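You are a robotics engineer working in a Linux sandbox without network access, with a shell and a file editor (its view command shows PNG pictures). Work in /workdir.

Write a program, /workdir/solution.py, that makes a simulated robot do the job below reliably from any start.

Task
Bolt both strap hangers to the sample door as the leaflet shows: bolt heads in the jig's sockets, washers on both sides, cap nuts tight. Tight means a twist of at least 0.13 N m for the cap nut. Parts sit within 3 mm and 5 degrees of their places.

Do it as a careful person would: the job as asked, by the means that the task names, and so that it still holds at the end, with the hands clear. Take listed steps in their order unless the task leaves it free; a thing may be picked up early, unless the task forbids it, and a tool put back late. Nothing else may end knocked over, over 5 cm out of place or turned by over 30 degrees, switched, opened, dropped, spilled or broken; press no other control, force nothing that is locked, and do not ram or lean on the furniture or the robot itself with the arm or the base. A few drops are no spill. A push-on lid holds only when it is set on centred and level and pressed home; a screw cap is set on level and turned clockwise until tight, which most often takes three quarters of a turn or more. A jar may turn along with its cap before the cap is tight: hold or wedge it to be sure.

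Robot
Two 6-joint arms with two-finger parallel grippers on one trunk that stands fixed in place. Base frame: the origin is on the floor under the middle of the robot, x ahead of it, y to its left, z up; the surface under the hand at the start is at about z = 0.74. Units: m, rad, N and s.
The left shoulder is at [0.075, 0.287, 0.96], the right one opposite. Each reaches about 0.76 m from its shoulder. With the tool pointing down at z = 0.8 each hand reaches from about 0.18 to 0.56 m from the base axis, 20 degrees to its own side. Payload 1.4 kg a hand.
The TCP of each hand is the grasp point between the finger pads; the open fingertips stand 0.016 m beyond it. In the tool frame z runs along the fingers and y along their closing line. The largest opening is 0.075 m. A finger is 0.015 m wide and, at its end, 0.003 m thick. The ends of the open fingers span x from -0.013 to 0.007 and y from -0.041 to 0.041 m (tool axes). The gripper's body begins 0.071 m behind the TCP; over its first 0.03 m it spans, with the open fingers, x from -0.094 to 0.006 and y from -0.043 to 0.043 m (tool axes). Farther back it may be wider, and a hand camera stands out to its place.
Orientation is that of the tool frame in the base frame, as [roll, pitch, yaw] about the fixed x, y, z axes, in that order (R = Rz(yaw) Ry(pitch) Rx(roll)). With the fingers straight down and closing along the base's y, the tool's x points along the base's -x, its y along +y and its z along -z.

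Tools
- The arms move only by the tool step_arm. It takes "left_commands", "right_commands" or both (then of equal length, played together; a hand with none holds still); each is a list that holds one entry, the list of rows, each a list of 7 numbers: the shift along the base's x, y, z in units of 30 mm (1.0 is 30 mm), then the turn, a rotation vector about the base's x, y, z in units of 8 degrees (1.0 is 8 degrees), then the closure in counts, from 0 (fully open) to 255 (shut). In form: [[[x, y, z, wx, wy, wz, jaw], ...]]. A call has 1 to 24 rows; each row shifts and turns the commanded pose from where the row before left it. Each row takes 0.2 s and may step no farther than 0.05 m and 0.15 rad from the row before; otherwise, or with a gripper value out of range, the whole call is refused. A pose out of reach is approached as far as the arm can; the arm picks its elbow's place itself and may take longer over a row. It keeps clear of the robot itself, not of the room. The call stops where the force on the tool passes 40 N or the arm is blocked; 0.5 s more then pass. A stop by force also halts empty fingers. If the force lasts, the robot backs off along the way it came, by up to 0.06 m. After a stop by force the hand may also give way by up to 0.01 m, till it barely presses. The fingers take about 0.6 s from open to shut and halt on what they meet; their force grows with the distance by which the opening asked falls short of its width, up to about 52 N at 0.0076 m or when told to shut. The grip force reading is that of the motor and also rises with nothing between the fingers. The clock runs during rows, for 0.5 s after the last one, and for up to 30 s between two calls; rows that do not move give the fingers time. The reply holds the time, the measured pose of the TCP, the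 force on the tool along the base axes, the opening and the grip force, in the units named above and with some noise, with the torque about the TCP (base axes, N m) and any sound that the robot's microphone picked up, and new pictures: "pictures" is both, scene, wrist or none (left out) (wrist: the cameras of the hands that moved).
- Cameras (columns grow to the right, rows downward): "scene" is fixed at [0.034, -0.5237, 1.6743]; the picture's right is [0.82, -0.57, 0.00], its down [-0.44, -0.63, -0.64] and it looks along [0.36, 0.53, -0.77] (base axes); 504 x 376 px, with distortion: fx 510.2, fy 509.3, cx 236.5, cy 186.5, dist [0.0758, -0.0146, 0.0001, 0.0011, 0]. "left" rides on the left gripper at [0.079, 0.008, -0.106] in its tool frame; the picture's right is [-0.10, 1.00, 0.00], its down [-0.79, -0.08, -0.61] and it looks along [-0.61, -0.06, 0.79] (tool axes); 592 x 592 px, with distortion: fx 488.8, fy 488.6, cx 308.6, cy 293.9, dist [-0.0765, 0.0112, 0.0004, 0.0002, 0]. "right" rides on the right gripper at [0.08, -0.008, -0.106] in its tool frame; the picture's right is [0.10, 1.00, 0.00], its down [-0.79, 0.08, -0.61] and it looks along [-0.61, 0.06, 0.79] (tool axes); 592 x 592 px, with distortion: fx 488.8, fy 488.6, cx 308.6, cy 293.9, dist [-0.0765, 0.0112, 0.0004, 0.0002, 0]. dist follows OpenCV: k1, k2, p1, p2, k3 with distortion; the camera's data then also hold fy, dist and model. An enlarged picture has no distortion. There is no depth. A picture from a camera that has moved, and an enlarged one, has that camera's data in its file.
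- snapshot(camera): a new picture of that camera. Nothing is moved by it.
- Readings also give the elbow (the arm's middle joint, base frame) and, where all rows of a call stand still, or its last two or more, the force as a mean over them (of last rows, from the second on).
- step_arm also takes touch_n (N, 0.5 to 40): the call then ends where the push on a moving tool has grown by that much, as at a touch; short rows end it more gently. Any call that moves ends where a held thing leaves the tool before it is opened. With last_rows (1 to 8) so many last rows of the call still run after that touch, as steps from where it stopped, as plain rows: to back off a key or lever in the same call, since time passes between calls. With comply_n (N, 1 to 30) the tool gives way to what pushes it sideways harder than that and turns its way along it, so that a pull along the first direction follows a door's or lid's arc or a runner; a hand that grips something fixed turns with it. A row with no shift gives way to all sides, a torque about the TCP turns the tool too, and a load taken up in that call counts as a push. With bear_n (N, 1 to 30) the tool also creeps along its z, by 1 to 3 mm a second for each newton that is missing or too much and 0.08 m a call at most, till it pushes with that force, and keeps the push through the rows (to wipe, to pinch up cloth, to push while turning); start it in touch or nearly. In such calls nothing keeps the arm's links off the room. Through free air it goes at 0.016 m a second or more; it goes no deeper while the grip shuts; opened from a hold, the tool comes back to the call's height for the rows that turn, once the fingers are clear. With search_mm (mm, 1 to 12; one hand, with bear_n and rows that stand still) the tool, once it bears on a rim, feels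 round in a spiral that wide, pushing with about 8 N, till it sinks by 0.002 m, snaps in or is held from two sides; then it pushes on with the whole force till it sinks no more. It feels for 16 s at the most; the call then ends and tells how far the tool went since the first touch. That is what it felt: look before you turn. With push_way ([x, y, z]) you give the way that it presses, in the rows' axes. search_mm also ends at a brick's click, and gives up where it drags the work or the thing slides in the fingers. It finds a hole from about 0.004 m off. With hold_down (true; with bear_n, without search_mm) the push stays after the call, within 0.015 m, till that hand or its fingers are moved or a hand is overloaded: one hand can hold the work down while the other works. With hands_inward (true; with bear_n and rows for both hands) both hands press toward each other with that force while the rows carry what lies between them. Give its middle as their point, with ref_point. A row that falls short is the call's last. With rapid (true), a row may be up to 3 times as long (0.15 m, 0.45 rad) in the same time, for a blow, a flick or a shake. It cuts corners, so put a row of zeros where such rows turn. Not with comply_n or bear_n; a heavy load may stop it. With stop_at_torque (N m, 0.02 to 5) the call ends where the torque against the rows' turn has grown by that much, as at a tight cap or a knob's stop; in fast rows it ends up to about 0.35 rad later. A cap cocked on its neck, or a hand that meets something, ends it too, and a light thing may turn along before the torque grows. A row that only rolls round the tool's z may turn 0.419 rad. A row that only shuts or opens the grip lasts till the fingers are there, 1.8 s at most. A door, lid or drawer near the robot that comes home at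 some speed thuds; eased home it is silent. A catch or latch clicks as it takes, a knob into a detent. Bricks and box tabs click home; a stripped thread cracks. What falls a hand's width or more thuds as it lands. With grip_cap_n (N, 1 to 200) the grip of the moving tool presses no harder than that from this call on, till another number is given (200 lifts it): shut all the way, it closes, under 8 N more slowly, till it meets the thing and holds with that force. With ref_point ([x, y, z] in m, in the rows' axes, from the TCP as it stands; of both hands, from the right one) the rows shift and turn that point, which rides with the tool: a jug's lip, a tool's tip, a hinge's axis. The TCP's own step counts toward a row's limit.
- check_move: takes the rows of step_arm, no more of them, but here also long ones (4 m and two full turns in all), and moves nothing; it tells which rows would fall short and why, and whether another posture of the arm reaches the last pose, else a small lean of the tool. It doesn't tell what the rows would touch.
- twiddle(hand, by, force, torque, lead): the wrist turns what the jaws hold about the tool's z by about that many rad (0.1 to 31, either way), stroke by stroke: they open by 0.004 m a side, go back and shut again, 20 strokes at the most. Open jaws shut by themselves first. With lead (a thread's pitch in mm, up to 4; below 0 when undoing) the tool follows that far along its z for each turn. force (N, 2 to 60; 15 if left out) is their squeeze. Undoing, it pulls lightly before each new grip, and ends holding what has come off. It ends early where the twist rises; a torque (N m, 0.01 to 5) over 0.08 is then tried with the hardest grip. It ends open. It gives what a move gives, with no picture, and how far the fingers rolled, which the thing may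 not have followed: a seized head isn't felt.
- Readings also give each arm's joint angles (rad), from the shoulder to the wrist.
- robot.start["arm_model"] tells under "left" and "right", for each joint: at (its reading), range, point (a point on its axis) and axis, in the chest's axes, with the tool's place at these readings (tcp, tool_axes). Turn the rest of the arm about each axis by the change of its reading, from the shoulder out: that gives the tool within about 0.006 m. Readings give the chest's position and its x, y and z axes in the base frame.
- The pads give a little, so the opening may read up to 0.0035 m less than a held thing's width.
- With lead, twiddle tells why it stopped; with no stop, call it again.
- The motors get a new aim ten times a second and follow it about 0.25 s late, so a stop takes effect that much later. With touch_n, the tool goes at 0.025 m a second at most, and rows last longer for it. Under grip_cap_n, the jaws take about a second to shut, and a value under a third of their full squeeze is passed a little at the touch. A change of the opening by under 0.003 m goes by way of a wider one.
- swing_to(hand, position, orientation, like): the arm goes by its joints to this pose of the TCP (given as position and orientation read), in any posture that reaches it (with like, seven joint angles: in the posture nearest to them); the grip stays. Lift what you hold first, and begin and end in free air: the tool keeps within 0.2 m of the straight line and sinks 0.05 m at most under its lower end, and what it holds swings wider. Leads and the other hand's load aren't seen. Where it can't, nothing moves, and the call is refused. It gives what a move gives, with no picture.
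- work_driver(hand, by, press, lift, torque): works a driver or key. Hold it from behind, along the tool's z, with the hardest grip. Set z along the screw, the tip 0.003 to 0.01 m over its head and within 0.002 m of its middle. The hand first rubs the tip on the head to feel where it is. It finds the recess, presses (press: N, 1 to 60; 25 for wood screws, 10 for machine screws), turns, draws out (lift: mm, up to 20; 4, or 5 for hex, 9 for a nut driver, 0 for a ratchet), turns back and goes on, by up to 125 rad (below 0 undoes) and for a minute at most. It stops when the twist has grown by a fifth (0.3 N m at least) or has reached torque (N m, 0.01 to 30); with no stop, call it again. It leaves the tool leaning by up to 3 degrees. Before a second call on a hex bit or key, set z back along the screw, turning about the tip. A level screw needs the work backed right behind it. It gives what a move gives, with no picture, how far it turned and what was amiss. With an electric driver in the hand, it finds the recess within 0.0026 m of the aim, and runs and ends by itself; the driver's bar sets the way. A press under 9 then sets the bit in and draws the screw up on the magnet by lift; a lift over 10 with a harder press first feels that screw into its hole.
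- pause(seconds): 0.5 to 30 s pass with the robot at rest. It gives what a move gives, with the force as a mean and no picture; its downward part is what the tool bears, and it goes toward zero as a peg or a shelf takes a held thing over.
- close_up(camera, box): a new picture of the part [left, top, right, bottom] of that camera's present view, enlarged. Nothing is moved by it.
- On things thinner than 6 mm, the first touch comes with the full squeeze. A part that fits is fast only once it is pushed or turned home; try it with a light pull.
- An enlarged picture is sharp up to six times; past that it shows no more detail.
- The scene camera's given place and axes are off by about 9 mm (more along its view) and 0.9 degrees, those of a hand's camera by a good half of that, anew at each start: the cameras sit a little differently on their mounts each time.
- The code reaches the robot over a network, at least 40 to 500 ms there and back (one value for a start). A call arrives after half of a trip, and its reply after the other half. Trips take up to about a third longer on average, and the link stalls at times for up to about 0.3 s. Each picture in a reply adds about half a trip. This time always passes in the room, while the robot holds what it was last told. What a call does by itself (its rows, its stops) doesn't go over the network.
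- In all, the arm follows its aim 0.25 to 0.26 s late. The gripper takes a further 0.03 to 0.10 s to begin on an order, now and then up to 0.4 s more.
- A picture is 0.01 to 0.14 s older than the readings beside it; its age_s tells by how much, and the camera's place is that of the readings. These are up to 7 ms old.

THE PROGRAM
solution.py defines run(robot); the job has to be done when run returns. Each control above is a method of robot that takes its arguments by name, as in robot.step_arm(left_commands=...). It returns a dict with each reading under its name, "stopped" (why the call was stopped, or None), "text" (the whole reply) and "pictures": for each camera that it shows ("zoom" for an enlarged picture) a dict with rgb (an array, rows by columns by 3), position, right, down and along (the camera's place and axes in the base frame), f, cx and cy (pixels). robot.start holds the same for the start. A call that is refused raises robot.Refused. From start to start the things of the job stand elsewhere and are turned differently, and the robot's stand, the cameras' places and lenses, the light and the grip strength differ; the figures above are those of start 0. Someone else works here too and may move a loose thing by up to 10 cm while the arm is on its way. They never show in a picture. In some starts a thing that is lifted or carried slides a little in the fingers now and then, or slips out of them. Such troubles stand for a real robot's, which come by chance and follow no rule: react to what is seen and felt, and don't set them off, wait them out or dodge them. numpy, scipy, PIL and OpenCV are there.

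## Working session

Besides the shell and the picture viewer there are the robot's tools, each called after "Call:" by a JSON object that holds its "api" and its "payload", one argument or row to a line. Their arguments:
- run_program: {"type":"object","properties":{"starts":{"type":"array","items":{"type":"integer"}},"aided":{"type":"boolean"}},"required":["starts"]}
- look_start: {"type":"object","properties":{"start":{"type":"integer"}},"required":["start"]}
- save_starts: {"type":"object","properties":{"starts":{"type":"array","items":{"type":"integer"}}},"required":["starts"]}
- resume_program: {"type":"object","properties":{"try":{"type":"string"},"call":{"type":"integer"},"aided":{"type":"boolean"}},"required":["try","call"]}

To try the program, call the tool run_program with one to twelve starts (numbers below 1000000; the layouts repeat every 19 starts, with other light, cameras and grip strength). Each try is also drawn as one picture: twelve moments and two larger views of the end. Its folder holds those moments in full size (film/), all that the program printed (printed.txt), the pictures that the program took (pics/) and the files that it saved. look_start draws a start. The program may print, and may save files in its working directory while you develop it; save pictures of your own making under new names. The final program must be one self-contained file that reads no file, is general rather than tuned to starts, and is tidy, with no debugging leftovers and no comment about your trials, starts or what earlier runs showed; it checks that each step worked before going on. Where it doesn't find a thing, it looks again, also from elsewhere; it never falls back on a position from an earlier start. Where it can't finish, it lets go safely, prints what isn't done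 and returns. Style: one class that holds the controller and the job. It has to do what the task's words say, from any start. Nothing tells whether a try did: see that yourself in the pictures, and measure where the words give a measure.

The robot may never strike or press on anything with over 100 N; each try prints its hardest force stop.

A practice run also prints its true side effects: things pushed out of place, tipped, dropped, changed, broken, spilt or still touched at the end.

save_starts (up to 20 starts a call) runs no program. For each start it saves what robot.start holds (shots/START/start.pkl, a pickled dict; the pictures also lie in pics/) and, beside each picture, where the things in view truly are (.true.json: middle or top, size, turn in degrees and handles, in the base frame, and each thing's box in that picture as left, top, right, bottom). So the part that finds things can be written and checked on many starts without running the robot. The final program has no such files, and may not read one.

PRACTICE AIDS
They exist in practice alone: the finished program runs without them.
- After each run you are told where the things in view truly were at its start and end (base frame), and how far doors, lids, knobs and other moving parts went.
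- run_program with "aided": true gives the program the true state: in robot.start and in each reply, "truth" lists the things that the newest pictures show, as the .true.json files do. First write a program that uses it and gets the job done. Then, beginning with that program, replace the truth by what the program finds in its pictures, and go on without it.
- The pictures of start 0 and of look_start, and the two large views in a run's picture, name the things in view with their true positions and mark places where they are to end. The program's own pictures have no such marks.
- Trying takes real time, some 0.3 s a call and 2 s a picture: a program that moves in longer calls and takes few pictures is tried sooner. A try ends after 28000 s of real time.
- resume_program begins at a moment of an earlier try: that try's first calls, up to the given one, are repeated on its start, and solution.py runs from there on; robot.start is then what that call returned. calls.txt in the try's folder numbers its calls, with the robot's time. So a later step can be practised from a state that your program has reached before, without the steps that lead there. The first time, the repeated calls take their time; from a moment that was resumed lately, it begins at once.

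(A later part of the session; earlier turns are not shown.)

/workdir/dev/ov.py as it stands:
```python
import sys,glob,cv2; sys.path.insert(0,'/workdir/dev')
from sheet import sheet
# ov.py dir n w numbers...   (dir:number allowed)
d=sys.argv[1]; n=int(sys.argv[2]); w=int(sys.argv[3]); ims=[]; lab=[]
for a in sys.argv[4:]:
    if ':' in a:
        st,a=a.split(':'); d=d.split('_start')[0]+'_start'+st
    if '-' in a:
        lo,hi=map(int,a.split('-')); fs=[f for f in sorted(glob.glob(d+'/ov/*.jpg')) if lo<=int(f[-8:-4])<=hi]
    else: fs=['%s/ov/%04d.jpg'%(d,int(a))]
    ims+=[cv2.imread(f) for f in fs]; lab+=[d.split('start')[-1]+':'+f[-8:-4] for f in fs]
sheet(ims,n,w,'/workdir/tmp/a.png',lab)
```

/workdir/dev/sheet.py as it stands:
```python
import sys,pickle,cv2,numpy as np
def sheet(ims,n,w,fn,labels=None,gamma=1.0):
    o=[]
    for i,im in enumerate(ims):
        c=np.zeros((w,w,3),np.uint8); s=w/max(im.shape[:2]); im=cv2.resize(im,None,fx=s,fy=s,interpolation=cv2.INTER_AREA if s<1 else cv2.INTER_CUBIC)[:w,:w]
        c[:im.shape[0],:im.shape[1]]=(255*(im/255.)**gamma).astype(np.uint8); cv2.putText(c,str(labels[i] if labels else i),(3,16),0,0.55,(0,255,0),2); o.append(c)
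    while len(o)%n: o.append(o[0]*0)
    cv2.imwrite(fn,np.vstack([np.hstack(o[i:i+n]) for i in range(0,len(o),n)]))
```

```bash
cd /workdir; sed -n 341,675p src/d_job.py
```

```text
            self.move(arm, sighted(back), pace=0.3)
            self.trim(arm, np.eye(4), sighted(back), tolerance, tries)
        start = spot()
        end = flat(0.54, 0.35, start[2, 3], 70 * DEG)
        laid = end @ inverse(start) @ self.where(hanger)
        self.attach(hanger, arm, inverse(start @ SIDEWAYS) @ self.where(hanger), spread(3, 0.5, 1.5, 4))
        arm.load = LOADS["hanger"][0] / 2, np.zeros(3)
        self.set_jaws(arm, 0, rows=8)
        if arm.gap < 3 * MM:
            raise RuntimeError("a hanger is not in the hand")
        self.photograph(arm.camera)  # DEV
        self.move(arm, *[pinch(at @ pose(13 * MM * UP, (0, 5 * DEG, 0))) for at in (start, end)], pace=0.35)
        self.photograph(arm.camera)  # DEV
        self.move(arm, pinch(raised(end, 6 * MM)), pace=0.3)
        arm.load = NO_LOAD
        self.set_jaws(arm, 14 * MM)
        arm.opening = 22 * MM
        self.assume(hanger, laid, spread(8, 0.3, 0.5, 6))
        self.move(arm, pinch(end))
        self.photograph(arm.camera)  # DEV
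        self.move(arm, pinch(end, 45 * MM), raised(pinch(end, 50 * MM), 40 * MM), pace=0.4)
        self.seek(hanger, laid[:3, 3], 0.05, yaw_of(laid))
        self.note("LAID", difference(self.where(hanger), laid) / spread(1, 1, 1, 1))  # DEV

    # ------------------------------------------------------------ fitting

    def seat(self, part, height=None, yaw=0.0):
        """A part's place in the jig, or a pose at another height over it."""
        return self.jig.pose @ flat(*part.place[:2, 3], part.place[2, 3] if height is None else height, yaw)

    def bolt_for(self, part):
        return min((t for t in self.things if t.kind == "bolt"), key=lambda t: norm((t.place - part.place)[:2, 3]))

    def on_bolt(self, part, height, yaw=0.0):
        """A level pose for a washer or nut on its bolt, which may lean a little."""
        point = apply(self.where(self.bolt_for(part)), (height - SOCKET_FLOOR) * UP)
        return pose(point, self.seat(part, yaw=yaw)[:3, :3])

    def in_place(self, part):
        place = self.on_bolt(part, part.place[2, 3]) if part.kind in ("washer", "nut") else self.seat(part)
        off = difference(self.where(part), place)
        askew = norm(off[3:]) if part.kind in LOADS else tilt_of(self.where(part))
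        return not part.holder and norm(off[:3]) < 3 * MM and askew < 5 * DEG

    def line_up(self, arm, target, tolerance, clearance=5 * MM):
        """Brings the held part to just over a target, a function that gives the part's pose there."""
        def hover(height):
            return advanced(target(), -height * self.sinking(arm, target()[:3, 3]))

        part = arm.held
        self.move(arm, hover(clearance + MM) @ inverse(part.pose), pace=0.5)
        for count in range(8):
            self.check_hold(arm)
            if not self.trim(arm, part.pose, hover(clearance), tolerance * (1 + 0.2 * count), 6):
                return
        raise RuntimeError(f"a {part.kind} can't be lined up")

    def thread_on(self, arm, target, tolerance, depth):
        """Lowers the held part through the target until it has gone in; where it catches, tries anew."""
        for _ in range(5):
            self.line_up(arm, target, tolerance)
            self.lower_to(arm, target()[2, 3] - depth - 2.5 * MM)
            self.check_hold(arm)
            T = self.where(arm.held)
            self.note("sunk", difference(T, target()) / spread(1, 1, 1, 1))  # DEV
            height = T[2, 3] - target()[2, 3]
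            if height < -depth:
                return
            if not self.watcher:
                # One camera tells distance poorly; the height at which the part caught tells it better.
                sight = T[:3, 3] - self.where(arm.camera)[:3, 3]
                shift = -sight / sight[2] * np.clip(0.7 * height, -MM, MM)
                arm.held.pose = inverse(self.tool(arm)) @ shifted(T, shift)
        raise RuntimeError(f"a {arm.held.kind} does not go into its place")

    def set_down(self, arm, tolerance):
        """Lowers a part that is on the bolts to its place, in steps whose arcs stay near the plumb line."""
        part, pushes = arm.held, 0
        for _ in range(7):
            T, corners = self.where(part), part.solids[0].corners
            height = T[2, 3] - self.seat(part)[2, 3]
            room = (apply(T, corners) - apply(self.seat(part), corners))[:, 2].min()
            self.note("room", room / MM, difference(T, self.seat(part)) / spread(1, 1, 1, 1))  # DEV
            if room < (1.5 + 3 * pushes) * MM:
                return
            last = room < 8 * MM
            pushes += last
            step = room + 2 * MM if last else np.clip(room - 5 * MM, 5 * MM, 12 * MM)
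            ahead = room if last else step / 2
            goal = advanced(raised(self.seat(part), height - ahead), -ahead * self.sinking(arm, T[:3, 3]))
            self.trim(arm, part.pose, goal, tolerance, 3)
            self.lower_to(arm, T[2, 3] - step)
            self.check_hold(arm)
        raise RuntimeError(f"a {part.kind} does not go down on its bolts")

    def leave(self, arm, T, spreads, like):
        kind = arm.held.kind
        if not self.let_go(arm, T, spreads, like):
            raise RuntimeError(f"a {kind} does not show in its place")

    def fit_bolt(self, arm, bolt):
        self.take(arm, bolt, self.seat(bolt))
        yaw = self.facing(arm, self.seat(bolt), 60 * DEG)
        self.carry(arm, self.seat(bolt, SOCKET_RIM + 25 * MM, yaw))
        self.thread_on(arm, partial(self.seat, bolt, SOCKET_RIM - 0.5 * MM, yaw), spread(0.6, 2, 2, 2), 1.8 * MM)
        self.leave(arm, self.seat(bolt, yaw=yaw), spread(0.3, 0.1, 0.2, 3), self.jig)

    def fit_washer(self, arm, washer):
        self.take(arm, washer, self.on_bolt(washer, BOLT_TIP))
        yaw = self.facing(arm, self.seat(washer))
        self.carry(arm, self.on_bolt(washer, BOLT_TIP + 25 * MM, yaw), watched=washer.place[2, 3] > DOOR_TOP)
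        self.thread_on(arm, partial(self.on_bolt, washer, BOLT_TIP - 1.2 * MM, yaw), spread(0.5, 2, 4, 10), 1.5 * MM)
        self.leave(arm, self.on_bolt(washer, washer.place[2, 3], yaw), spread(0.7, 0.3, 1, 0), self.bolt_for(washer))

    def unsettle_bolts(self):
        for thing in self.things:
            if thing.kind == "bolt":
                self.doubt(thing, spread(0.1, 0.05, 0.6, 0))

    def fit_door(self, arm, door):
        self.take(arm, door, self.seat(door, BOLT_TIP))
        self.stand_by(arm, door)
        self.carry(arm, self.seat(door, BOLT_TIP + 22 * MM), 0.89)
        self.thread_on(arm, partial(self.seat, door, BOLT_TIP - 11 * MM), spread(0.9, 2.5, 1.2, 0.4), 4 * MM)
        self.set_down(arm, spread(1.2, 4, 1.5, 0.5))
        self.unsettle_bolts()
        self.leave(arm, self.seat(door), spread(1, 0.5, 0.3, 0.5), self.jig)

    def fit_hanger(self, arm, hanger):
        leans = [self.lean_for(hand, hanger, hanger.pose) for hand in (self.left, self.right)]
        if min(leans) > 37 * DEG and hanger.pose[2, 3] < TABLE_Z + 30 * MM:
            self.fetch(hanger)
        self.take(arm, hanger, self.seat(hanger, BOLT_TIP))
        self.carry(arm, self.seat(hanger, BOLT_TIP + 30 * MM), watched=True)
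        self.thread_on(arm, partial(self.seat, hanger, BOLT_TIP - 1.2 * MM), spread(0.7, 2, 2, 0.8), 3 * MM)
        self.set_down(arm, spread(1.5, 4, 3, 2))
        self.unsettle_bolts()
        self.leave(arm, self.seat(hanger), spread(1, 0.5, 0.3, 1), self.jig)

    def fit_nut(self, arm, nut):
        if nut.run is None:
            self.take(arm, nut, self.on_bolt(nut, BOLT_TIP))
            yaw = self.facing(arm, self.seat(nut)) + 30 * DEG
            self.carry(arm, self.on_bolt(nut, BOLT_TIP + 25 * MM, yaw), watched=True)
            self.start_nut(arm, nut, partial(self.on_bolt, nut, BOLT_TIP - 0.3 * MM, yaw))
        else:
            self.approach(arm, nut, self.heading(arm, nut, nut.pose), self.lean_between(arm, nut, nut.pose))
            self.stand_by(arm, nut)
        self.screw_down(arm, nut)
        self.move(arm, raised(self.tool(arm), 40 * MM), pace=0.4)
        self.doubt(nut, spread(0.3, 1, 0.2, 5))
        self.inspect(arm, nut, 0.1)
        self.watch(nut)
        self.note("RESULT nut", difference(self.where(nut), self.seat(nut))[:3] / MM)  # DEV

    def start_nut(self, arm, nut, target):
        """Sets the held nut on its bolt and turns it, until a light pull no longer lifts it off."""
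        for _ in range(5):
            self.line_up(arm, target, spread(0.45, 2, 3, 10), 4 * MM)
            self.lower_to(arm, target()[2, 3] - 2.5 * MM)
            self.check_hold(arm)
            self.note("sunk", difference(self.where(nut), target()) / spread(1, 1, 1, 1))  # DEV
            nut.run, grip = 0.0, inverse(nut.pose)
            self.follow(arm, [target() @ flat(z=-2 * MM, yaw=-60 * DEG * share) @ grip for share in eased(12)])
            self.lower(arm, -6 * MM)
            self.check_hold(arm)
            self.note("pulled", difference(self.where(nut), target()) / spread(1, 1, 1, 1))  # DEV
            if self.where(nut)[2, 3] < target()[2, 3] + 3 * MM:
                return
            nut.run = None
        raise RuntimeError("a nut does not take the thread")

    def twist(self, arm, nut, grip, angle, rate, opening, **options):
        """Turns the hand about a nut's axis, at a rate for each row; tells whether it was stopped."""
        shares = eased(int(abs(angle) / rate) + 1)
        reply = self.follow(arm, [nut.pose @ flat(yaw=angle * share) @ grip for share in shares], opening, **options)
        self.track(arm, nut, grip)
        if angle < 0: self.note("STROKE", "%.2f" % (nut.run / PITCH * 6), reply[arm.name + "_torque"], reply[arm.name + "_wrist_force"], "gap %.1f" % (arm.gap / MM), reply["stopped"], difference(self.tool(arm), nut.pose @ grip)[:3] / MM)  # DEV
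        return bool(reply["stopped"])

    @staticmethod
    def on_flats(arm):
        return 14.5 * MM < arm.gap < 18.7 * MM

    def track(self, arm, nut, grip):
        """Turns a nut's pose as the hand has turned, and down its thread if the jaws held it."""
        turned = yaw_of(inverse(nut.pose) @ self.tool(arm) @ inverse(grip))
        run = -turned * PITCH / (2 * np.pi) * self.on_flats(arm)
        sunk = min(run, max(nut.pose[2, 3] - self.seat(nut)[2, 3], 0))
        self.assume(nut, nut.pose @ flat(z=-sunk, yaw=turned), spread(0.1, 0.1, 0, 0), nut)
        nut.run += run
        if arm.gap < 14.5 * MM:
            raise RuntimeError("a nut is not on its bolt")

    def screw_down(self, arm, nut):
        """Turns a nut down, a sixth of a turn with each stroke, until it is tight."""
        def stroke():
            return wrap(yaw_of(nut.pose) - self.bearing(arm, nut.pose[:3, 3])) + 30 * DEG

        grip = grip_pose((-1.5 * MM, 0, 2.5 * MM), 0, lean_of(self.tool(arm)))
        yaw, height = heading_of(self.tool(arm)) - yaw_of(self.jig.pose), BOLT_TIP - 0.5 * MM - min(nut.run, FREE_RUN)
        self.assume(nut, self.on_bolt(nut, height, yaw), spread(0.3, 0.3, 0.2, 0), self.bolt_for(nut))
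        arm.held, stiff = None, False
        for count in range(60):
            seated = stiff or nut.run > FREE_RUN
            unsure = seated or count % 6 == 0 or not self.on_flats(arm)
            if stroke() < 25 * DEG:
                self.twist(arm, nut, grip, 60 * DEG, 11 * DEG, 32 * MM)
            if unsure:
                self.inspect(arm, nut, 0.1)
                self.watch(nut)
                self.note("NUT", count, difference(self.where(nut), self.seat(nut))[:3] / MM)  # DEV
            if seated:
                if self.tighten(arm, nut, grip, stroke()):
                    return
            elif self.twist(arm, nut, grip, -stroke(), (7 if count < 3 else 11) * DEG, 13 * MM, stop_at_torque=0.2):
                stiff = True
                self.set_jaws(arm, 32 * MM)
                self.swing(arm, arm.aim)
        raise RuntimeError("a nut does not get tight")

    def tighten(self, arm, nut, grip, stroke):
        """Turns a nut on in small steps with the hardest grip, lets go, and tells whether it is tight."""
        self.trim(arm, np.eye(4), nut.pose @ grip, spread(1, 1.2, 2, 2), 4)
        self.set_jaws(arm, 0, rows=5)
        least, twists = arm.gap, [0.0]
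        for angle in np.arange(3 * DEG, stroke, 3 * DEG):
            reply = self.follow(arm, [nut.pose @ flat(yaw=short - angle) @ grip for short in (1.5 * DEG, 0)])
            twists.append(reply[arm.name + "_torque"][2] * self.on_flats(arm))
            least = min(least, arm.gap)
            self.note("TIGHT %.0f" % (angle / DEG), "turned %.1f" % (yaw_of(inverse(nut.pose) @ self.tool(arm) @ inverse(grip)) / DEG), reply[arm.name + "_torque"], reply[arm.name + "_wrist_force"], "gap %.1f" % (arm.gap / MM))  # DEV
            if min(twists[-2:]) > TIGHT or arm.gap > least + 0.8 * MM:
                break
        self.track(arm, nut, grip)
        self.set_jaws(arm, 32 * MM)
        return max(twists) > TIGHT

    # ------------------------------------------------------------ the job

    def get_clear(self):
        """Draws both hands back from whatever they touch; one that holds no loose part opens first."""
        self.watcher = None
        for arm in (self.left, self.right):
            if not self.grips(arm) or arm.held.run is not None:
                arm.held, arm.load = None, NO_LOAD
                self.set_jaws(arm, max(arm.opening, min(arm.gap + 16 * MM, WIDE_OPEN)))
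            tool = self.tool(arm)
            if tool[2, 3] < TRAVEL_Z:
                back = tool if arm.held else tool @ flat(z=-40 * MM)
                self.move(arm, back, raised(back, max(TRAVEL_Z - back[2, 3], 0)), pace=0.4)
            self.swing(arm, arm.aim)

    def empty_hands(self):
        """Gets both hands clear and lays down what they hold; tells whether they held anything."""
        self.get_clear()
        holders = [arm for arm in (self.left, self.right) if arm.held]
        for arm in holders:
            self.lay_down(arm)
        return bool(holders)

    def regain(self, part):
        """Finds a part again after a setback, with both hands empty."""
        T = part.last = part.last if part.pose is None else self.where(part)
        if self.empty_hands():
            return
        part.pose = part.holder = None
        if norm(difference(T, self.seat(part))[:2]) < 15 * MM and self.shows_at_place(part, T):
            return
        board = self.board.pose
        if part.on_board is not None and not self.look(self.view(board[:3, 3]), self.board):
            self.seek(self.board, board[:3, 3], 0.13, yaw_of(board))
        else:
            part.on_board = part.run = None
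            self.seek(part, T[:3, 3], 0.15, yaw_of(T), 2)

    def persist(self, arm, part):
        """Fits a part, and starts over from wherever a setback has left it."""
        fit = {"bolt": self.fit_bolt, "washer": self.fit_washer, "door": self.fit_door,
               "hanger": self.fit_hanger, "nut": self.fit_nut}[part.kind]
        for attempt in range(7):
            try:
                if attempt:
                    self.regain(part)
                if part.kind == "nut" or not self.in_place(part):
                    fit(arm, part)
                if not self.in_place(part):
                    raise RuntimeError(f"a {part.kind} is not in its place")
                part.fitted = True
                return
            except self.setbacks as setback:
                print(f"Setback: {setback}.")
                self.note("SETBACK", setback)  # DEV
        raise LookupError(f"a {part.kind} could not be fitted")

    def assign(self, kind, place):
        """The arm for a place, and the part for it: the left arm gets the small parts nearest to it."""
        arm = self.right if place[1, 3] < 0 else self.left
        parts = sorted((t for t in self.things if t.kind == kind and t.place is None),
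                       key=lambda part: norm((part.pose - self.left.base)[:2, 3]))
        part = parts[0 if arm is self.left or kind in LOADS else -1]
        part.place = place
        return arm, part

    def review(self):
        """Looks once more at the parts that hold the others down."""
        self.watcher = None
        parts = [thing for thing in self.things if thing.kind in ("door", "hanger", "nut")]
        for part in sorted(parts, key=lambda thing: -thing.place[1, 3]):
            part.fitted = self.shows_at_place(part, part.pose) and self.in_place(part)
            self.note("REVIEW", part.kind, part.fitted, difference(self.where(part), self.seat(part)) / spread(1, 1, 1, 1))  # DEV

    def work(self):
        try:
            self.survey()
            for kind, places in STEPS:
                for place in places:
                    self.persist(*self.assign(kind, place))
            self.review()
        except (LookupError, *self.setbacks) as obstacle:
            print(f"Stopped: {obstacle}.")
            self.note("GAVE UP", traceback.format_exc())  # DEV
        for retreat in (self.empty_hands, partial(self.park, self.left), partial(self.park, self.right)):
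            try:
                retreat()
            except (LookupError, *self.setbacks) as obstacle:
                print(f"While drawing back: {obstacle}.")
        missing = Counter(thing.kind for thing in self.things if thing.kind in GRIP_WIDTHS and not thing.fitted)
        if missing:
            print("Not fitted: " + ", ".join(f"{count} x {kind}" for kind, count in missing.items()) + ".")
        else:
            print("Both hangers are bolted on, and all four nuts are tight.")


def run(robot):
    HangerJob(robot).work()
```

```bash
cd /workdir; cat src/dev.py; cat src/scenario.py; cat tmp/t1.py; cat dev/ed.py; cat dev/load.py; cat dev/lg.sh
```

```text
import os, pickle, time, traceback
cv2.setNumThreads(1)
np.set_printoptions(precision=2, suppress=True, linewidth=200)
try:
    import threadpoolctl; threadpoolctl.threadpool_limits(1)
except Exception:
    pass


def overlay(picture, drawn, s=1.5):
    im = cv2.resize((255 * (np.clip(picture.rgb, 0, 255) / 255) ** 0.65).astype(np.uint8)[:, :, ::-1], None, fx=s, fy=s, interpolation=cv2.INTER_CUBIC)
    for marks, weights in drawn:
        for p, w in zip(marks.pixels, weights):
            cv2.circle(im, tuple(np.round(((p + .5) * s - .5) * 16).astype(int).tolist()), 22, (0, 255, 0) if w > .5 else (0, 0, 255), -1, cv2.LINE_AA, 4)
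    return im if picture.camera.holder is None else im[::-1, ::-1]


class Dev(HangerJob):
    quiet = False

    def __init__(self, robot):
        self.calls, self.clock, self.moves, self.shown, self.truth = 0, 0.0, [], None, []
        os.makedirs('ov', exist_ok=True); self.usual = set()
        super().__init__(robot)
        for c in (self.left.camera, self.right.camera, self.overview): c.lens.rgb = None

    def note(self, *a):
        with open('log.txt', 'a') as f:
            print('%d %.0fs' % (self.calls, self.clock), *a, file=f)

    def __getstate__(self):
        return {k: v for k, v in vars(self).items() if k not in ('robot', 'moves', 'shown', 'reply', 'setbacks') and not callable(v)}

    def checkpoint(self, name):
        pickle.dump(self.__getstate__(), open('ck_%s.pkl' % name, 'wb')); self.note('CHECKPOINT', name)
        pickle.dump(self.moves, open('moves.pkl', 'wb'))

    def flush(self):
        if self.shown is not None:
            p = self.shown
            drawn = []
            sc = self.scene(p.camera, [t for t in self.things if t.solids and t.pose is not None and (t.holder is None or t.holder is p.camera.holder or t.kind not in ('finger',))])
            m = outline(p, sc)
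            if len(m.owner):
                o, st = edge_candidates(p, m, 4)
                drawn = [(m, ((np.abs(o) < np.maximum(1.5, 0.2 * m.scale)[:, None]) & (st > .3)).any(1))]
            cv2.imwrite('ov/%04d.jpg' % p.number, overlay(p, drawn))
            self.note('  pic', p.number, p.camera.kind, 'f%.0f' % p.focal[0], ' '.join(p.results))
            self.shown = None

    def photograph(self, camera, point=None, width=None):
        self.flush()
        p = super().photograph(camera, point, width)
        self.calls += 1
        p.number, p.results = self.calls, []
        rgb, p.rgb = p.rgb, cv2.imencode('.png', np.clip(p.rgb + .5, 0, 255).astype(np.uint8))[1]
        pickle.dump((self.__getstate__(), p), open('ov/%04d.pkl' % p.number, 'wb'))
        p.rgb = rgb
        self.shown = p
        return p

    def match(self, picture, group, *a, **k):
        before = inverse(self.where(picture.camera)) @ self.where(group[0]) if group else None
        picture.weights = np.zeros(1)
        share = super().match(picture, group, *a, **k)
        text = '%s:%.2f' % (group[0].kind if group else '-', picture.weights.mean())
        if len(group) == 1 and share:
            text += str(difference(inverse(self.where(picture.camera)) @ self.where(group[0]), before)[:3].round(4) / MM).replace(' ', ',').replace(',,', ',')
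        if not share:
            text += '(no)'
        picture.results.append(text)
        return share

    def play(self, arm, aims, openings=None, steps=None, **options):
        self.flush()
        before = arm.joints
        self.calls += (len(aims) + 23) // 24
        kind = traceback.extract_stack(limit=2)[0].name
        try:
            reply = super().play(arm, aims, openings, steps, **options)
        except RuntimeError:
            self.note('TEXT', kind, len(aims), (aims[-1] - arm.joints) / MRAD, self.reply['text'].replace('\n', ' | ')[:1500])
            raise
        self.clock = reply['clock']
        self.moves.append(dict(call=self.calls, arm=arm.name, kind=kind, before=before, aims=np.array(aims), after=arm.joints, load=arm.load,
                               path=np.array(self.last_path) if kind == 'follow' else None, turns=getattr(self, 'turns', None), gap=arm.gap,
                               force=reply[arm.name + '_wrist_force'], torque=reply[arm.name + '_torque'], grip=reply[arm.name + '_finger_force']))
        extra = [l for l in reply['text'].split('\n') if not l.startswith(('clock', 'left', 'right', 'chest')) and l not in self.usual]
        if self.calls < 5: self.usual.update(extra)
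        if kind == 'follow':
            self.note('  move', arm.name, len(aims), 'miss mrad', (arm.joints - self.last_path[-1]) / MRAD, 'mm', difference(chain(arm.base, arm.joints)[0], chain(arm.base, self.last_path[-1])[0])[:3] / MM, *extra)
        elif kind == 'pulse':
            self.note('  pulse', np.round(self.turns / MRAD, 1), '->', np.round((arm.joints - before) / MRAD, 1), *extra)
        else:
            self.note(' ', kind, np.round((arm.joints - before) / MRAD, 1), 'gap %.1f' % (arm.gap / MM), 'grip', reply[arm.name + '_finger_force'], *extra)
        return reply

    def swing(self, arm, goal):
        self.flush(); self.calls += 1
        r = super().swing(arm, goal)
        self.note('swing', arm.name, difference(chain(arm.base, arm.joints)[0], goal) / MM, r['stopped'])
        return r

    def pulse(self, arm, turns):
        self.turns = turns
        super().pulse(arm, turns)

    def trim(self, arm, on_tool, goal, tolerance, *a, **k):
        first = difference(goal, self.tool(arm) @ on_tool) / spread(1, 1, 1, 1)
        n = super().trim(arm, on_tool, goal, tolerance, *a, **k)
        self.note(' trim', n, np.round(first, 1), '->', np.round(difference(goal, self.tool(arm) @ on_tool) / spread(1, 1, 1, 1), 1))
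        return n

    def lower(self, arm, depth, *a, **k):
        z = self.tool(arm)[2, 3]
        super().lower(arm, depth, *a, **k)
        self.note(' lower %.1f got %.1f' % (depth / MM, (z - self.tool(arm)[2, 3]) / MM))

    def lift(self, arm, part, *a, **k):
        super().lift(arm, part, *a, **k)
        self.note(' in hand', part.pose[:3, 3] / MM, 'tilt %.1f' % (tilt_of(self.where(part)) / DEG), 'tip', apply(inverse(part.pose), FINGERTIP) / MM)

    def assign(self, kind, place):
        step = next(i for i, (k, ps) in enumerate(STEPS) if any(p is place for p in ps))
        if step and place is STEPS[step][1][0]: self.checkpoint('step%d' % (step - 1))
        return super().assign(kind, place)

    def seek(self, thing, *a, **k):
        super().seek(thing, *a, **k)
        self.note('FOUND', thing.kind, thing.pose[:3, 3] / MM, 'tilt %.0f' % (tilt_of(thing.pose) / DEG))

    def report(self):
        for t in [self.jig, self.board, self.door, *self.hangers]:
            self.note(t.kind, None if t.pose is None else (self.where(t)[:3, 3] / MM, round(yaw_of(self.where(t)) / DEG, 1)))
        for arm in (self.left, self.right):
            self.note(arm.name, 'offset', arm.errors[OFFSET] / MRAD, 'sag', arm.errors[SAG] / MRAD, 'base', arm.errors[BASE] / MM, 'mount', difference(arm.camera.pose, arm.camera.mount) / MM)


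def run(robot):
    start = int(os.getcwd().rstrip('/').split('start')[-1].split('_')[0])
    job = Dev(robot)
    t0 = time.time()
    space = dict(globals())
    exec(open('/workdir/src/scenario.py').read(), space)
    try:
        space['scenario'](job, start)
    except Exception:
        job.note('FAILED', traceback.format_exc()); print(traceback.format_exc()[-100:])
    job.flush(); job.report(); job.checkpoint('end')
    print('calls', job.calls, 'clock', job.clock, 'real %.0f' % (time.time() - t0), 'cpu %.0f' % time.process_time())
def scenario(job, start):
    if start < 1000:
        job.work()
        if start % 6 == 0:
            for nut in [t for t in job.things if t.kind == 'nut' and t.fitted]:
                job.note('RECHECK', nut.place[:2, 3] / MM, yaw_of(nut.pose) / DEG)
                job.fit_nut(job.right if nut.place[1, 3] < 0 else job.left, nut)
            job.park(job.left); job.park(job.right)
        return
    # practice of the recovery: the hand opens on the way
    job.survey(); job.flush(); job.report()
    rng = np.random.default_rng(start)
    todo = {}
    carry = job.carry
    def dropping(arm, T, *a, **k):
        if todo.pop(arm.held.kind, None):
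            here, goal = job.tool(arm), T @ inverse(arm.held.pose)
            mid = advanced(here, difference(goal, here) * rng.uniform(.35, .8)); mid[2, 3] = TRAVEL_Z
            job.travel(arm, mid @ pose(rotation=(0, rng.uniform(-.5, .5), 0)))
            job.note('DROP', arm.held.kind, job.where(arm.held)[:3, 3] / MM)
            job.set_jaws(arm, .05); job.set_jaws(arm, 0)
            raise RuntimeError('dropped for practice')
        return carry(arm, T, *a, **k)
    job.carry = dropping
    for kind, step in (('bolt', 0), ('washer', 1), ('nut', 5)):
        todo[kind] = kind != 'bolt' or start % 2
        if kind == 'washer':
            for t in job.things:
                if t.kind == 'bolt' and t.place is None: t.place = flat(9, 9)
        arm, part = job.assign(kind, STEPS[step][1][start % 4])
        try:
            if kind == 'nut':
                job.take(arm, part, job.seat(part))
                try: job.carry(arm, job.seat(part, BOLT_TIP + .025, job.facing(arm, job.seat(part))))
                except RuntimeError: job.regain(part)
                job.take(arm, part, job.seat(part)); job.lay_down(arm)
            else:
                job.persist(arm, part)
            job.note('DONE', kind)
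        except (LookupError, RuntimeError) as e:
            job.note('GAVE UP', e); print('gave up', e)
            job.empty_hands()
            if part.pose is None: job.assume(part, job.seat(part), spread(1, 1, 1, 1))

real = scenario
def scenario(job, start):
    if 'm_start' not in os.getcwd():
        return real(job, start)
    persist = job.persist
    def quick(arm, part):
        if part.kind == 'nut' and not any(t.run for t in job.things):
            n = [0]; tw = job.twist
            def twist(*a, **k):
                n[0] += 1
                if n[0] == 9: raise RuntimeError('practice')
                return tw(*a, **k)
            job.twist = twist
            return persist(arm, part)
        job.assume(part, job.seat(part), spread(.3, .3, .3, .3), job.jig); part.on_board = None; part.fitted = True
    job.persist = quick
    job.work()
import sys; sys.path.insert(0,'dev')
from load import *
for run,n,kind,at in [('018_start46',576,'washer',(241,2,740)),('018_start1000',41,'bolt',(567,-153,749)),('018_start1001',38,'bolt',(503,-114,746)),('018_start1001',87,'bolt',(503,-114,746)),('018_start1001',112,'bolt',(347,24,740)),('018_start1002',60,'bolt',(515,82,760)),('018_start1002',84,'bolt',(385,295,747)),('018_start1002',103,'bolt',(285,239,746)),('018_start1002',142,'bolt',(335,33,747)),('018_start51',620,'nut',(307,-250,752))]:
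    j,p=load(run,n)
    part=[t for t in j.things if t.kind==kind and t.pose is None][0]
    j.take_bearings(p)
    res=[]
    m=j.match
    def match(pic,g,*a):
        pic.weights=np.zeros(1)
        s=m(pic,g,*a); 
        if s: res.append((round(s,1),len(pic.weights),round(pic.weights.mean(),2)))
        return s
    j.match=match
    ok=j.find(p,part,np.array(at)*MM,30*MM,0,2)
    print(run,n,kind,ok,None if part.pose is None else part.pose[:3,3]/MM,sorted(res)[::-1][:4],flush=True)
def sub(f,a,b,n=1):
    s=open(f).read(); assert a in s,(f,a); open(f,'w').write(s.replace(a,b) if n==0 else s.replace(a,b,n))
def method(f,name,text):
    """replace method/function `name` (up to the next def/decorator/section comment at the same indent)"""
    import re
    s=open(f).read(); m=re.search(r'^( *)(@staticmethod\n *)?def %s\('%name,s,re.M); assert m,name
    ind=m.group(1); e=re.compile(r'^(%s|)(def |@|# ---|class |[A-Z_]+ = )'%ind,re.M).search(s,m.end())
    end=e.start() if e else len(s); old=s[m.start():end]; tail=old[len(old.rstrip('\n')):]
    open(f,'w').write(s[:m.start()]+(text.strip('\n')+tail if text else '')+s[end:])
a='/workdir/src/a_geo.py'; b='/workdir/src/b_model.py'; c='/workdir/src/c_control.py'; d='/workdir/src/d_job.py'
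import sys,glob; sys.path.insert(0,'/workdir/dev')
from job import *
import job as J
from sheet import sheet
def load(run,n,fresh=True):
    st,p=pickle.load(open('/workdir/runs/%s/ov/%04d.pkl'%(run,n),'rb'))
    j=HangerJob.__new__(HangerJob); vars(j).update(st); p.rgb=(p.rgb if p.rgb.ndim==3 else cv2.imdecode(p.rgb,1)).astype(np.float32)
    for a in (j.left,j.right):
        if isinstance(a.load,float): a.load=(a.load,np.zeros(3))
    for t in j.things:
        for k,v in dict(last=None,run=None,searches=0,fitted=False).items(): vars(t).setdefault(k,v)
    if fresh:
        for t in j.things: t.solids=J.SHAPES.get(t.kind,t.solids)
    return j,p
def show(j,p,things,s=1.5):
    m=outline(p,j.scene(p.camera,things))
    if not len(m.owner): return overlay(p,[],s)
    o,st=edge_candidates(p,m,4)
    return overlay(p,[(m,((np.abs(o)<np.maximum(1.5,0.2*m.scale)[:,None])&(st>.3)).any(1))],s)
def crop(j,p,im,point,half,s):
    u=project(p,apply(inverse(j.where(p.camera)),point))
    if p.camera.holder: u=p.size-1-u
    return cv2.getRectSubPix(np.ascontiguousarray(im),(2*half,2*half),tuple(((u+.5)*s-.5).round()))
#!/bin/bash
# lg.sh run lo hi
awk -v a=$2 -v b=$3 '$1>=a && $1<=b' /workdir/runs/$1/log.txt | sed 's/np.float64//g; s/np.True_/T/g; s/np.False_/F/g; s/\(\.[0-9][0-9]\)[0-9]\{5,\}/\1/g; s/  */ /g; s/miss mrad \[[^]]*\]//' | cut -c1-${4:-150}
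```

```bash
cd /workdir; dev/lg.sh 020_start59 120 200 220 | head -90; python dev/ov.py runs/020_start59 3 520 132 133 138 139 176 177
```

```text
120 211s move right 5  mm [ 0.2 -0.37 -0.97]
121 211s trim 0 [-0.5 -0.5 -0. -0. -0. -0.1] -> [-0.5 -0.5 -0. -0. -0. -0.1]
121 211s pic 121 right f1236 finger:0.80 table:0.73 bolt:0.66[,0.1,-0.1,-0.,]
122 214s lower [ 0.4 17.8 -0.1 -0.7 -0.4 0.8] gap 25.0 grip 0.1
122 214s lower 7.0 got 7.7
122 214s trim 0 [-0.8 -0.7 0.7 -0. -0. -0. ] -> [-0.8 -0.7 0.7 -0. -0. -0. ]
123 216s set_jaws [ 0.2 -0.5 1.2 -0.6 1.5 0.2] gap 8.2 grip 37.5
124 216s pic 124 right f1223 finger:0.70 table:0.76 bolt:0.53(no) bolt:0.53[0.3,0.2,0.2] bolt:0.56[,0.3,0.7,-0.5] bolt:0.57[,0.4,0.9,-0.9]
125 216s TEXT follow 8 [ 1.39 -10.79 0.28 -5.28 0.62 0.63] clock: 219.8 | left_position: [0.2773, 0.364, 0.9646] | left_orientation: [3.105, -0.013, 3.119] | left_wrist_force: [-0.3, 0.5, -0.7] | left_torque: [0.03, 0.01
125 216s SETBACK the right arm was stopped: stopped in row 8 (right hand): the held thing left the tool; the commanded pose is now the measured one
126 221s set_jaws [-0.5 0.4 -1.7 0.2 0.2 0.4] gap 38.6 grip 0.0
127 221s swing left [-0.38 -0.26 -0.7 -1. 3.44 -0.87] None
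128 224s set_jaws [ 0. -1.3 0.3 0. 0.8 0. ] gap 19.2 grip 0.0
129 227s move right 9  mm [-0.89 -0.19 -1. ]
130 227s swing right [-2.3 -0.54 -3.31 -1.8 6.65 -0.19] None
131 230s move right 10  mm [ 0.06 0.2 -0.5 ]
132 230s pic 132 right f489 finger:0.90 table:0.87
133 230s pic 133 right f2004 finger:0.00(no) table:0.89 bolt:0.10(no) bolt:0.84(no) bolt:0.89(no) bolt:0.82(no) bolt:0.20(no) bolt:0.84(no) bolt:0.86(no) bolt:0.22(no) bolt:0.34(no) bolt:0.20(no) bolt:0.21(no) bolt:0.19(
134 230s pic 134 right f2012 finger:0.00(no) table:0.89 bolt:0.87(no) bolt:0.82(no) bolt:0.17(no) bolt:0.81(no) bolt:0.86(no) bolt:0.27(no) bolt:0.19(no) bolt:0.86(no) bolt:0.44(no) bolt:0.21(no) bolt:0.23(no) bolt:0.16(
135 230s pic 135 right f1953 finger:0.84 table:0.85 bolt:0.90(no) bolt:0.88(no) bolt:0.89(no) bolt:0.44(no) bolt:0.91(no) bolt:0.82(no)
136 230s pic 136 right f1488 finger:0.00(no) table:0.89 bolt:0.82(no) bolt:0.02(no) bolt:0.80(no) bolt:0.82(no) bolt:0.81(no) bolt:0.00(no) bolt:0.81(no) bolt:0.88(no) bolt:0.76(no) bolt:0.90(no) bolt:0.85(no) bolt:0.07(
137 254s move right 6  mm [ 1.44 -0.84 -0.09]
138 254s pic 138 right f489 finger:0.89 table:0.86
139 254s pic 139 right f2050 finger:0.82 table:0.87 bolt:0.13(no) bolt:0.84(no) bolt:0.81(no) bolt:0.09(no) bolt:0.86(no) bolt:0.84(no) bolt:0.09(no) bolt:0.12(no) bolt:0.16(no) bolt:0.16(no) bolt:0.44(no) bolt:0.24(no) 
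140 254s pic 140 right f2056 finger:0.82 table:0.87 bolt:0.19(no) bolt:0.83(no) bolt:0.78(no) bolt:0.17(no) bolt:0.83(no) bolt:0.87(no) bolt:0.13(no) bolt:0.09(no) bolt:0.15(no) bolt:0.18(no) bolt:0.23(no) bolt:0.28(no) 
141 254s pic 141 right f2005 finger:0.83 table:0.84 bolt:0.83(no) bolt:0.84(no) bolt:0.91(no) bolt:0.84(no) bolt:0.41(no) bolt:0.89(no)
142 254s pic 142 right f1888 finger:0.83 table:0.84 bolt:0.91(no) bolt:0.89(no) bolt:0.88(no) bolt:0.88(no) bolt:0.88(no) bolt:0.86(no)
143 281s move right 8  mm [-1.06 1.02 1.03]
144 281s pic 144 right f489 finger:0.87 table:0.88
145 281s pic 145 right f1836 finger:0.87 table:0.90 bolt:0.89(no) bolt:0.01(no) bolt:0.85(no) bolt:0.86(no) bolt:0.88(no) bolt:0.19(no) bolt:0.25(no) bolt:0.90(no) bolt:0.17(no) bolt:0.22(no) bolt:0.22(no) bolt:0.18(no) 
146 281s pic 146 right f1839 finger:0.86 table:0.90 bolt:0.17(no) bolt:0.05(no) bolt:0.82(no) bolt:0.85(no) bolt:0.82(no) bolt:0.84(no) bolt:0.83(no) bolt:0.17(no) bolt:0.19(no) bolt:0.23(no) bolt:0.23(no) bolt:0.18(no) 
147 281s pic 147 right f2356 finger:0.00(no) table:0.86 bolt:0.81(no) bolt:0.80(no) bolt:0.86(no) bolt:0.85(no) bolt:0.77(no) bolt:0.80(no) bolt:0.81(no) bolt:0.89(no) bolt:0.86(no) bolt:0.87(no) bolt:0.86(no) bolt:0.78(
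148 281s pic 148 right f2359 finger:0.00(no) table:0.86 bolt:0.79(no) bolt:0.80(no) bolt:0.85(no) bolt:0.86(no) bolt:0.88(no) bolt:0.79(no) bolt:0.85(no) bolt:0.86(no) bolt:0.80(no) bolt:0.89(no) bolt:0.88(no) bolt:0.77(
149 309s move right 8  mm [-0.79 -0.86 -0.04]
150 309s pic 150 right f489 finger:0.90 table:0.86
151 309s pic 151 right f2263 finger:0.90 table:0.89 bolt:0.03(no) bolt:0.11(no) bolt:0.82(no) bolt:0.22(no) bolt:0.23(no) bolt:0.82(no) bolt:0.87(no) bolt:0.81(no) bolt:0.14(no) bolt:0.15(no) bolt:0.22(no) bolt:0.24(no) 
152 309s pic 152 right f2067 finger:0.82 table:0.90 bolt:0.91(no) bolt:0.87(no) bolt:0.83(no) bolt:0.89(no) bolt:0.90(no) bolt:0.81(no) bolt:0.09(no) bolt:0.13(no)
153 309s pic 153 right f2064 finger:0.82 table:0.90 bolt:0.90(no) bolt:0.84(no) bolt:0.88(no) bolt:0.86(no) bolt:0.88(no) bolt:0.88(no) bolt:0.13(no) bolt:0.11(no)
154 309s pic 154 right f2148 finger:0.90 table:0.89 bolt:0.12(no) bolt:0.02(no) bolt:0.85(no) bolt:0.23(no) bolt:0.26(no) bolt:0.86(no) bolt:0.87(no) bolt:0.86(no) bolt:0.15(no) bolt:0.19(no) bolt:0.39(no) bolt:0.21(no) 
155 336s move right 9  mm [-0.85 -1.09 0.6 ]
156 336s pic 156 right f489 finger:0.85 table:0.86
157 336s pic 157 right f1734 finger:0.00(no) table:0.90 bolt:0.86(no) bolt:0.52[0.1,0.5,7.7] bolt:0.83(no) bolt:0.38(no) bolt:0.73(no) bolt:0.88(no) bolt:0.84(no) bolt:0.83(no) bolt:0.26(no) bolt:0.87(no) bolt:0.41(no) b
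158 336s pic 158 right f1740 finger:0.00(no) table:0.90 bolt:0.85(no) bolt:0.40(no) bolt:0.85(no) bolt:0.88(no) bolt:0.80(no) bolt:0.21(no) bolt:0.86(no) bolt:0.11(no) bolt:0.19(no) bolt:0.22(no) bolt:0.37(no) bolt:0.26(
159 336s pic 159 right f2198 finger:0.81 table:0.87 bolt:0.81(no) bolt:0.73(no) bolt:0.85(no) bolt:0.89(no) bolt:0.86(no) bolt:0.87(no) bolt:0.87(no) bolt:0.85(no) bolt:0.86(no) bolt:0.82(no) bolt:0.80(no) bolt:0.84(no) 
160 336s pic 160 right f2196 finger:0.80 table:0.87 bolt:0.80(no) bolt:0.89(no) bolt:0.82(no) bolt:0.83(no) bolt:0.80(no) bolt:0.85(no) bolt:0.73(no) bolt:0.83(no) bolt:0.67(no) bolt:0.80(no) bolt:0.78(no) bolt:0.77(no) 
161 365s move right 9  mm [ 0.38 0.49 -0.38]
162 365s pic 162 right f489 finger:0.88 table:0.87
163 365s pic 163 right f1864 finger:0.91 table:0.89 bolt:0.04(no) bolt:0.76(no) bolt:0.20(no) bolt:0.84(no) bolt:0.10(no) bolt:0.23(no) bolt:0.89(no) bolt:0.20(no) bolt:0.43(no) bolt:0.87(no) bolt:0.22(no) bolt:0.20(no) 
164 365s pic 164 right f1863 finger:0.91 table:0.89 bolt:0.16(no) bolt:0.77(no) bolt:0.20(no) bolt:0.80(no) bolt:0.08(no) bolt:0.22(no) bolt:0.86(no) bolt:0.24(no) bolt:0.32(no) bolt:0.86(no) bolt:0.23(no) bolt:0.26(no) 
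165 365s pic 165 right f2167 finger:0.91 table:0.81 bolt:0.86(no) bolt:0.74(no) bolt:0.90(no) bolt:0.83(no) bolt:0.86(no) bolt:0.84(no)
166 365s pic 166 right f1969 finger:0.85 table:0.00(no) bolt:0.86(no) bolt:0.89(no) bolt:0.78(no) bolt:0.89(no) bolt:0.86(no) bolt:0.17(no)
167 406s move right 13  mm [-1.24 0.25 0.49]
168 406s pic 168 right f489 finger:0.84 table:0.86
169 406s pic 169 right f1418 finger:0.00(no) table:0.90 bolt:0.14(no) bolt:0.84(no) bolt:0.85(no) bolt:0.22(no) bolt:0.82(no) bolt:0.40(no) bolt:0.38(no) bolt:0.18(no) bolt:0.14(no) bolt:0.18(no) bolt:0.47(no) bolt:0.18(
170 406s pic 170 right f2170 finger:0.87 table:0.88 bolt:0.85(no) bolt:0.88(no) bolt:0.85(no) bolt:0.86(no) bolt:0.81(no) bolt:0.77(no) bolt:0.88(no) bolt:0.86(no) bolt:0.42(no) bolt:0.38(no) bolt:0.16(no) bolt:0.14(no) 
171 406s pic 171 right f1399 finger:0.00(no) table:0.90 bolt:0.17(no) bolt:0.88(no) bolt:0.84(no) bolt:0.33(no) bolt:0.75(no) bolt:0.83(no) bolt:0.87(no) bolt:0.42(no) bolt:0.13(no) bolt:0.38(no) bolt:0.76(no) bolt:0.16(
172 406s pic 172 right f2000 finger:0.84 table:0.88 bolt:0.87(no) bolt:0.88(no) bolt:0.83(no) bolt:0.88(no) bolt:0.84(no) bolt:0.85(no) bolt:0.79(no) bolt:0.85(no) bolt:0.86(no) bolt:0.85(no) bolt:0.87(no) bolt:0.77(no) 
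173 449s move right 11  mm [-0.45 -0.2 0.71]
174 449s pic 174 right f489 finger:0.88 table:0.84
175 449s pic 175 right f2330 finger:0.81 table:0.89 bolt:0.10(no) bolt:0.85(no) bolt:0.22(no) bolt:0.84(no) bolt:0.84(no) bolt:0.22(no) bolt:0.90(no) bolt:0.16(no) bolt:0.41(no) bolt:0.18(no) bolt:0.25(no) bolt:0.15(no) 
176 449s pic 176 right f1452 finger:0.00(no) table:0.87 bolt:0.88(no) bolt:0.90(no) bolt:0.89(no) bolt:0.89(no) bolt:0.87(no) bolt:0.90(no)
177 449s FOUND bolt [ 418.19 -405.09 738.48] tilt 90
177 449s pic 177 right f1448 finger:0.00(no) table:0.88 bolt:0.58[-7.1,-1.9,11.4] bolt:0.88(no) bolt:0.88(no) bolt:0.57[-5.1,-7.5,8.5] bolt:0.59[-2.7,-0.2,13.9] bolt:0.59[-1.8,-5.7,5.,]
178 484s move right 10  mm [-0.01 1.02 0.33]
178 484s PICK right bolt [ 418.19 -405.09 738.48] -89 45
180 491s move right 26  mm [-0. 0.05 -0.18]
181 491s SETBACK a bolt is not where it was
181 491s pic 181 right f703 finger:0.79 table:0.89 bolt:0.33(no)
182 493s set_jaws [ 0.3 1.3 -3.8 0.7 0.3 0.3] gap 54.7 grip 0.0
183 493s swing left [ 0.02 0.06 -0.44 -1.03 2.63 0.06] None
184 496s set_jaws [-0.1 0.5 0.1 -0.3 -0.3 1.8] gap 40.8 grip 0.0
185 499s move right 12  mm [-0.31 -0.81 -0.74]
186 499s swing right [-1.53 -0.86 -2.29 -2.15 10.28 4.36] None
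187 504s move right 17  mm [-0.21 0. 0.3 ]
188 504s pic 188 right f489 finger:0.86 table:0.87
189 504s pic 189 right f1835 finger:0.00(no) table:0.00(no) bolt:0.67(no) bolt:0.83(no) bolt:0.88(no) bolt:0.80(no) bolt:0.19(no) bolt:0.89(no)
190 504s pic 190 right f1980 finger:0.83 table:0.00(no) bolt:0.87(no) bolt:0.84(no) bolt:0.87(no) bolt:0.89(no) bolt:0.83(no) bolt:0.89(no)
191 504s pic 191 right f1704 finger:0.00(no) table:0.91 bolt:0.84(no) bolt:0.87(no) bolt:0.80(no)
192 504s pic 192 right f1836 finger:0.00(no) table:0.00(no) bolt:0.88(no) bolt:0.87(no) bolt:0.85(no) bolt:0.80(no) bolt:0.80(no) bolt:0.24(no)
193 526s move right 9  mm [-0.16 -0.03 0.61]
194 526s pic 194 right f489 finger:0.89 table:0.85
195 526s FOUND bolt [ 421.38 -434.46 738.24] tilt 89
195 526s pic 195 right f1798 finger:0.85 table:0.00(no) bolt:0.64[-3.4,-1.8,11.6] bolt:0.89(no) bolt:0.89(no) bolt:0.86(no) bolt:0.88(no) bolt:0.89(no)
196 546s move right 6  mm [ 0.46 0.45 -0.38]
196 546s PICK right bolt [ 421.38 -434.46 738.24] 267 35
198 553s move right 26  mm [ 0.06 0.32 -0.32]
199 553s SETBACK a bolt is not where it was
199 553s pic 199 right f593 finger:0.86 table:0.00(no) bolt:0.07(no)
200 555s set_jaws [ 0.7 -0. -0.1 0.1 0. -1. ] gap 70.8 grip 0.0
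```

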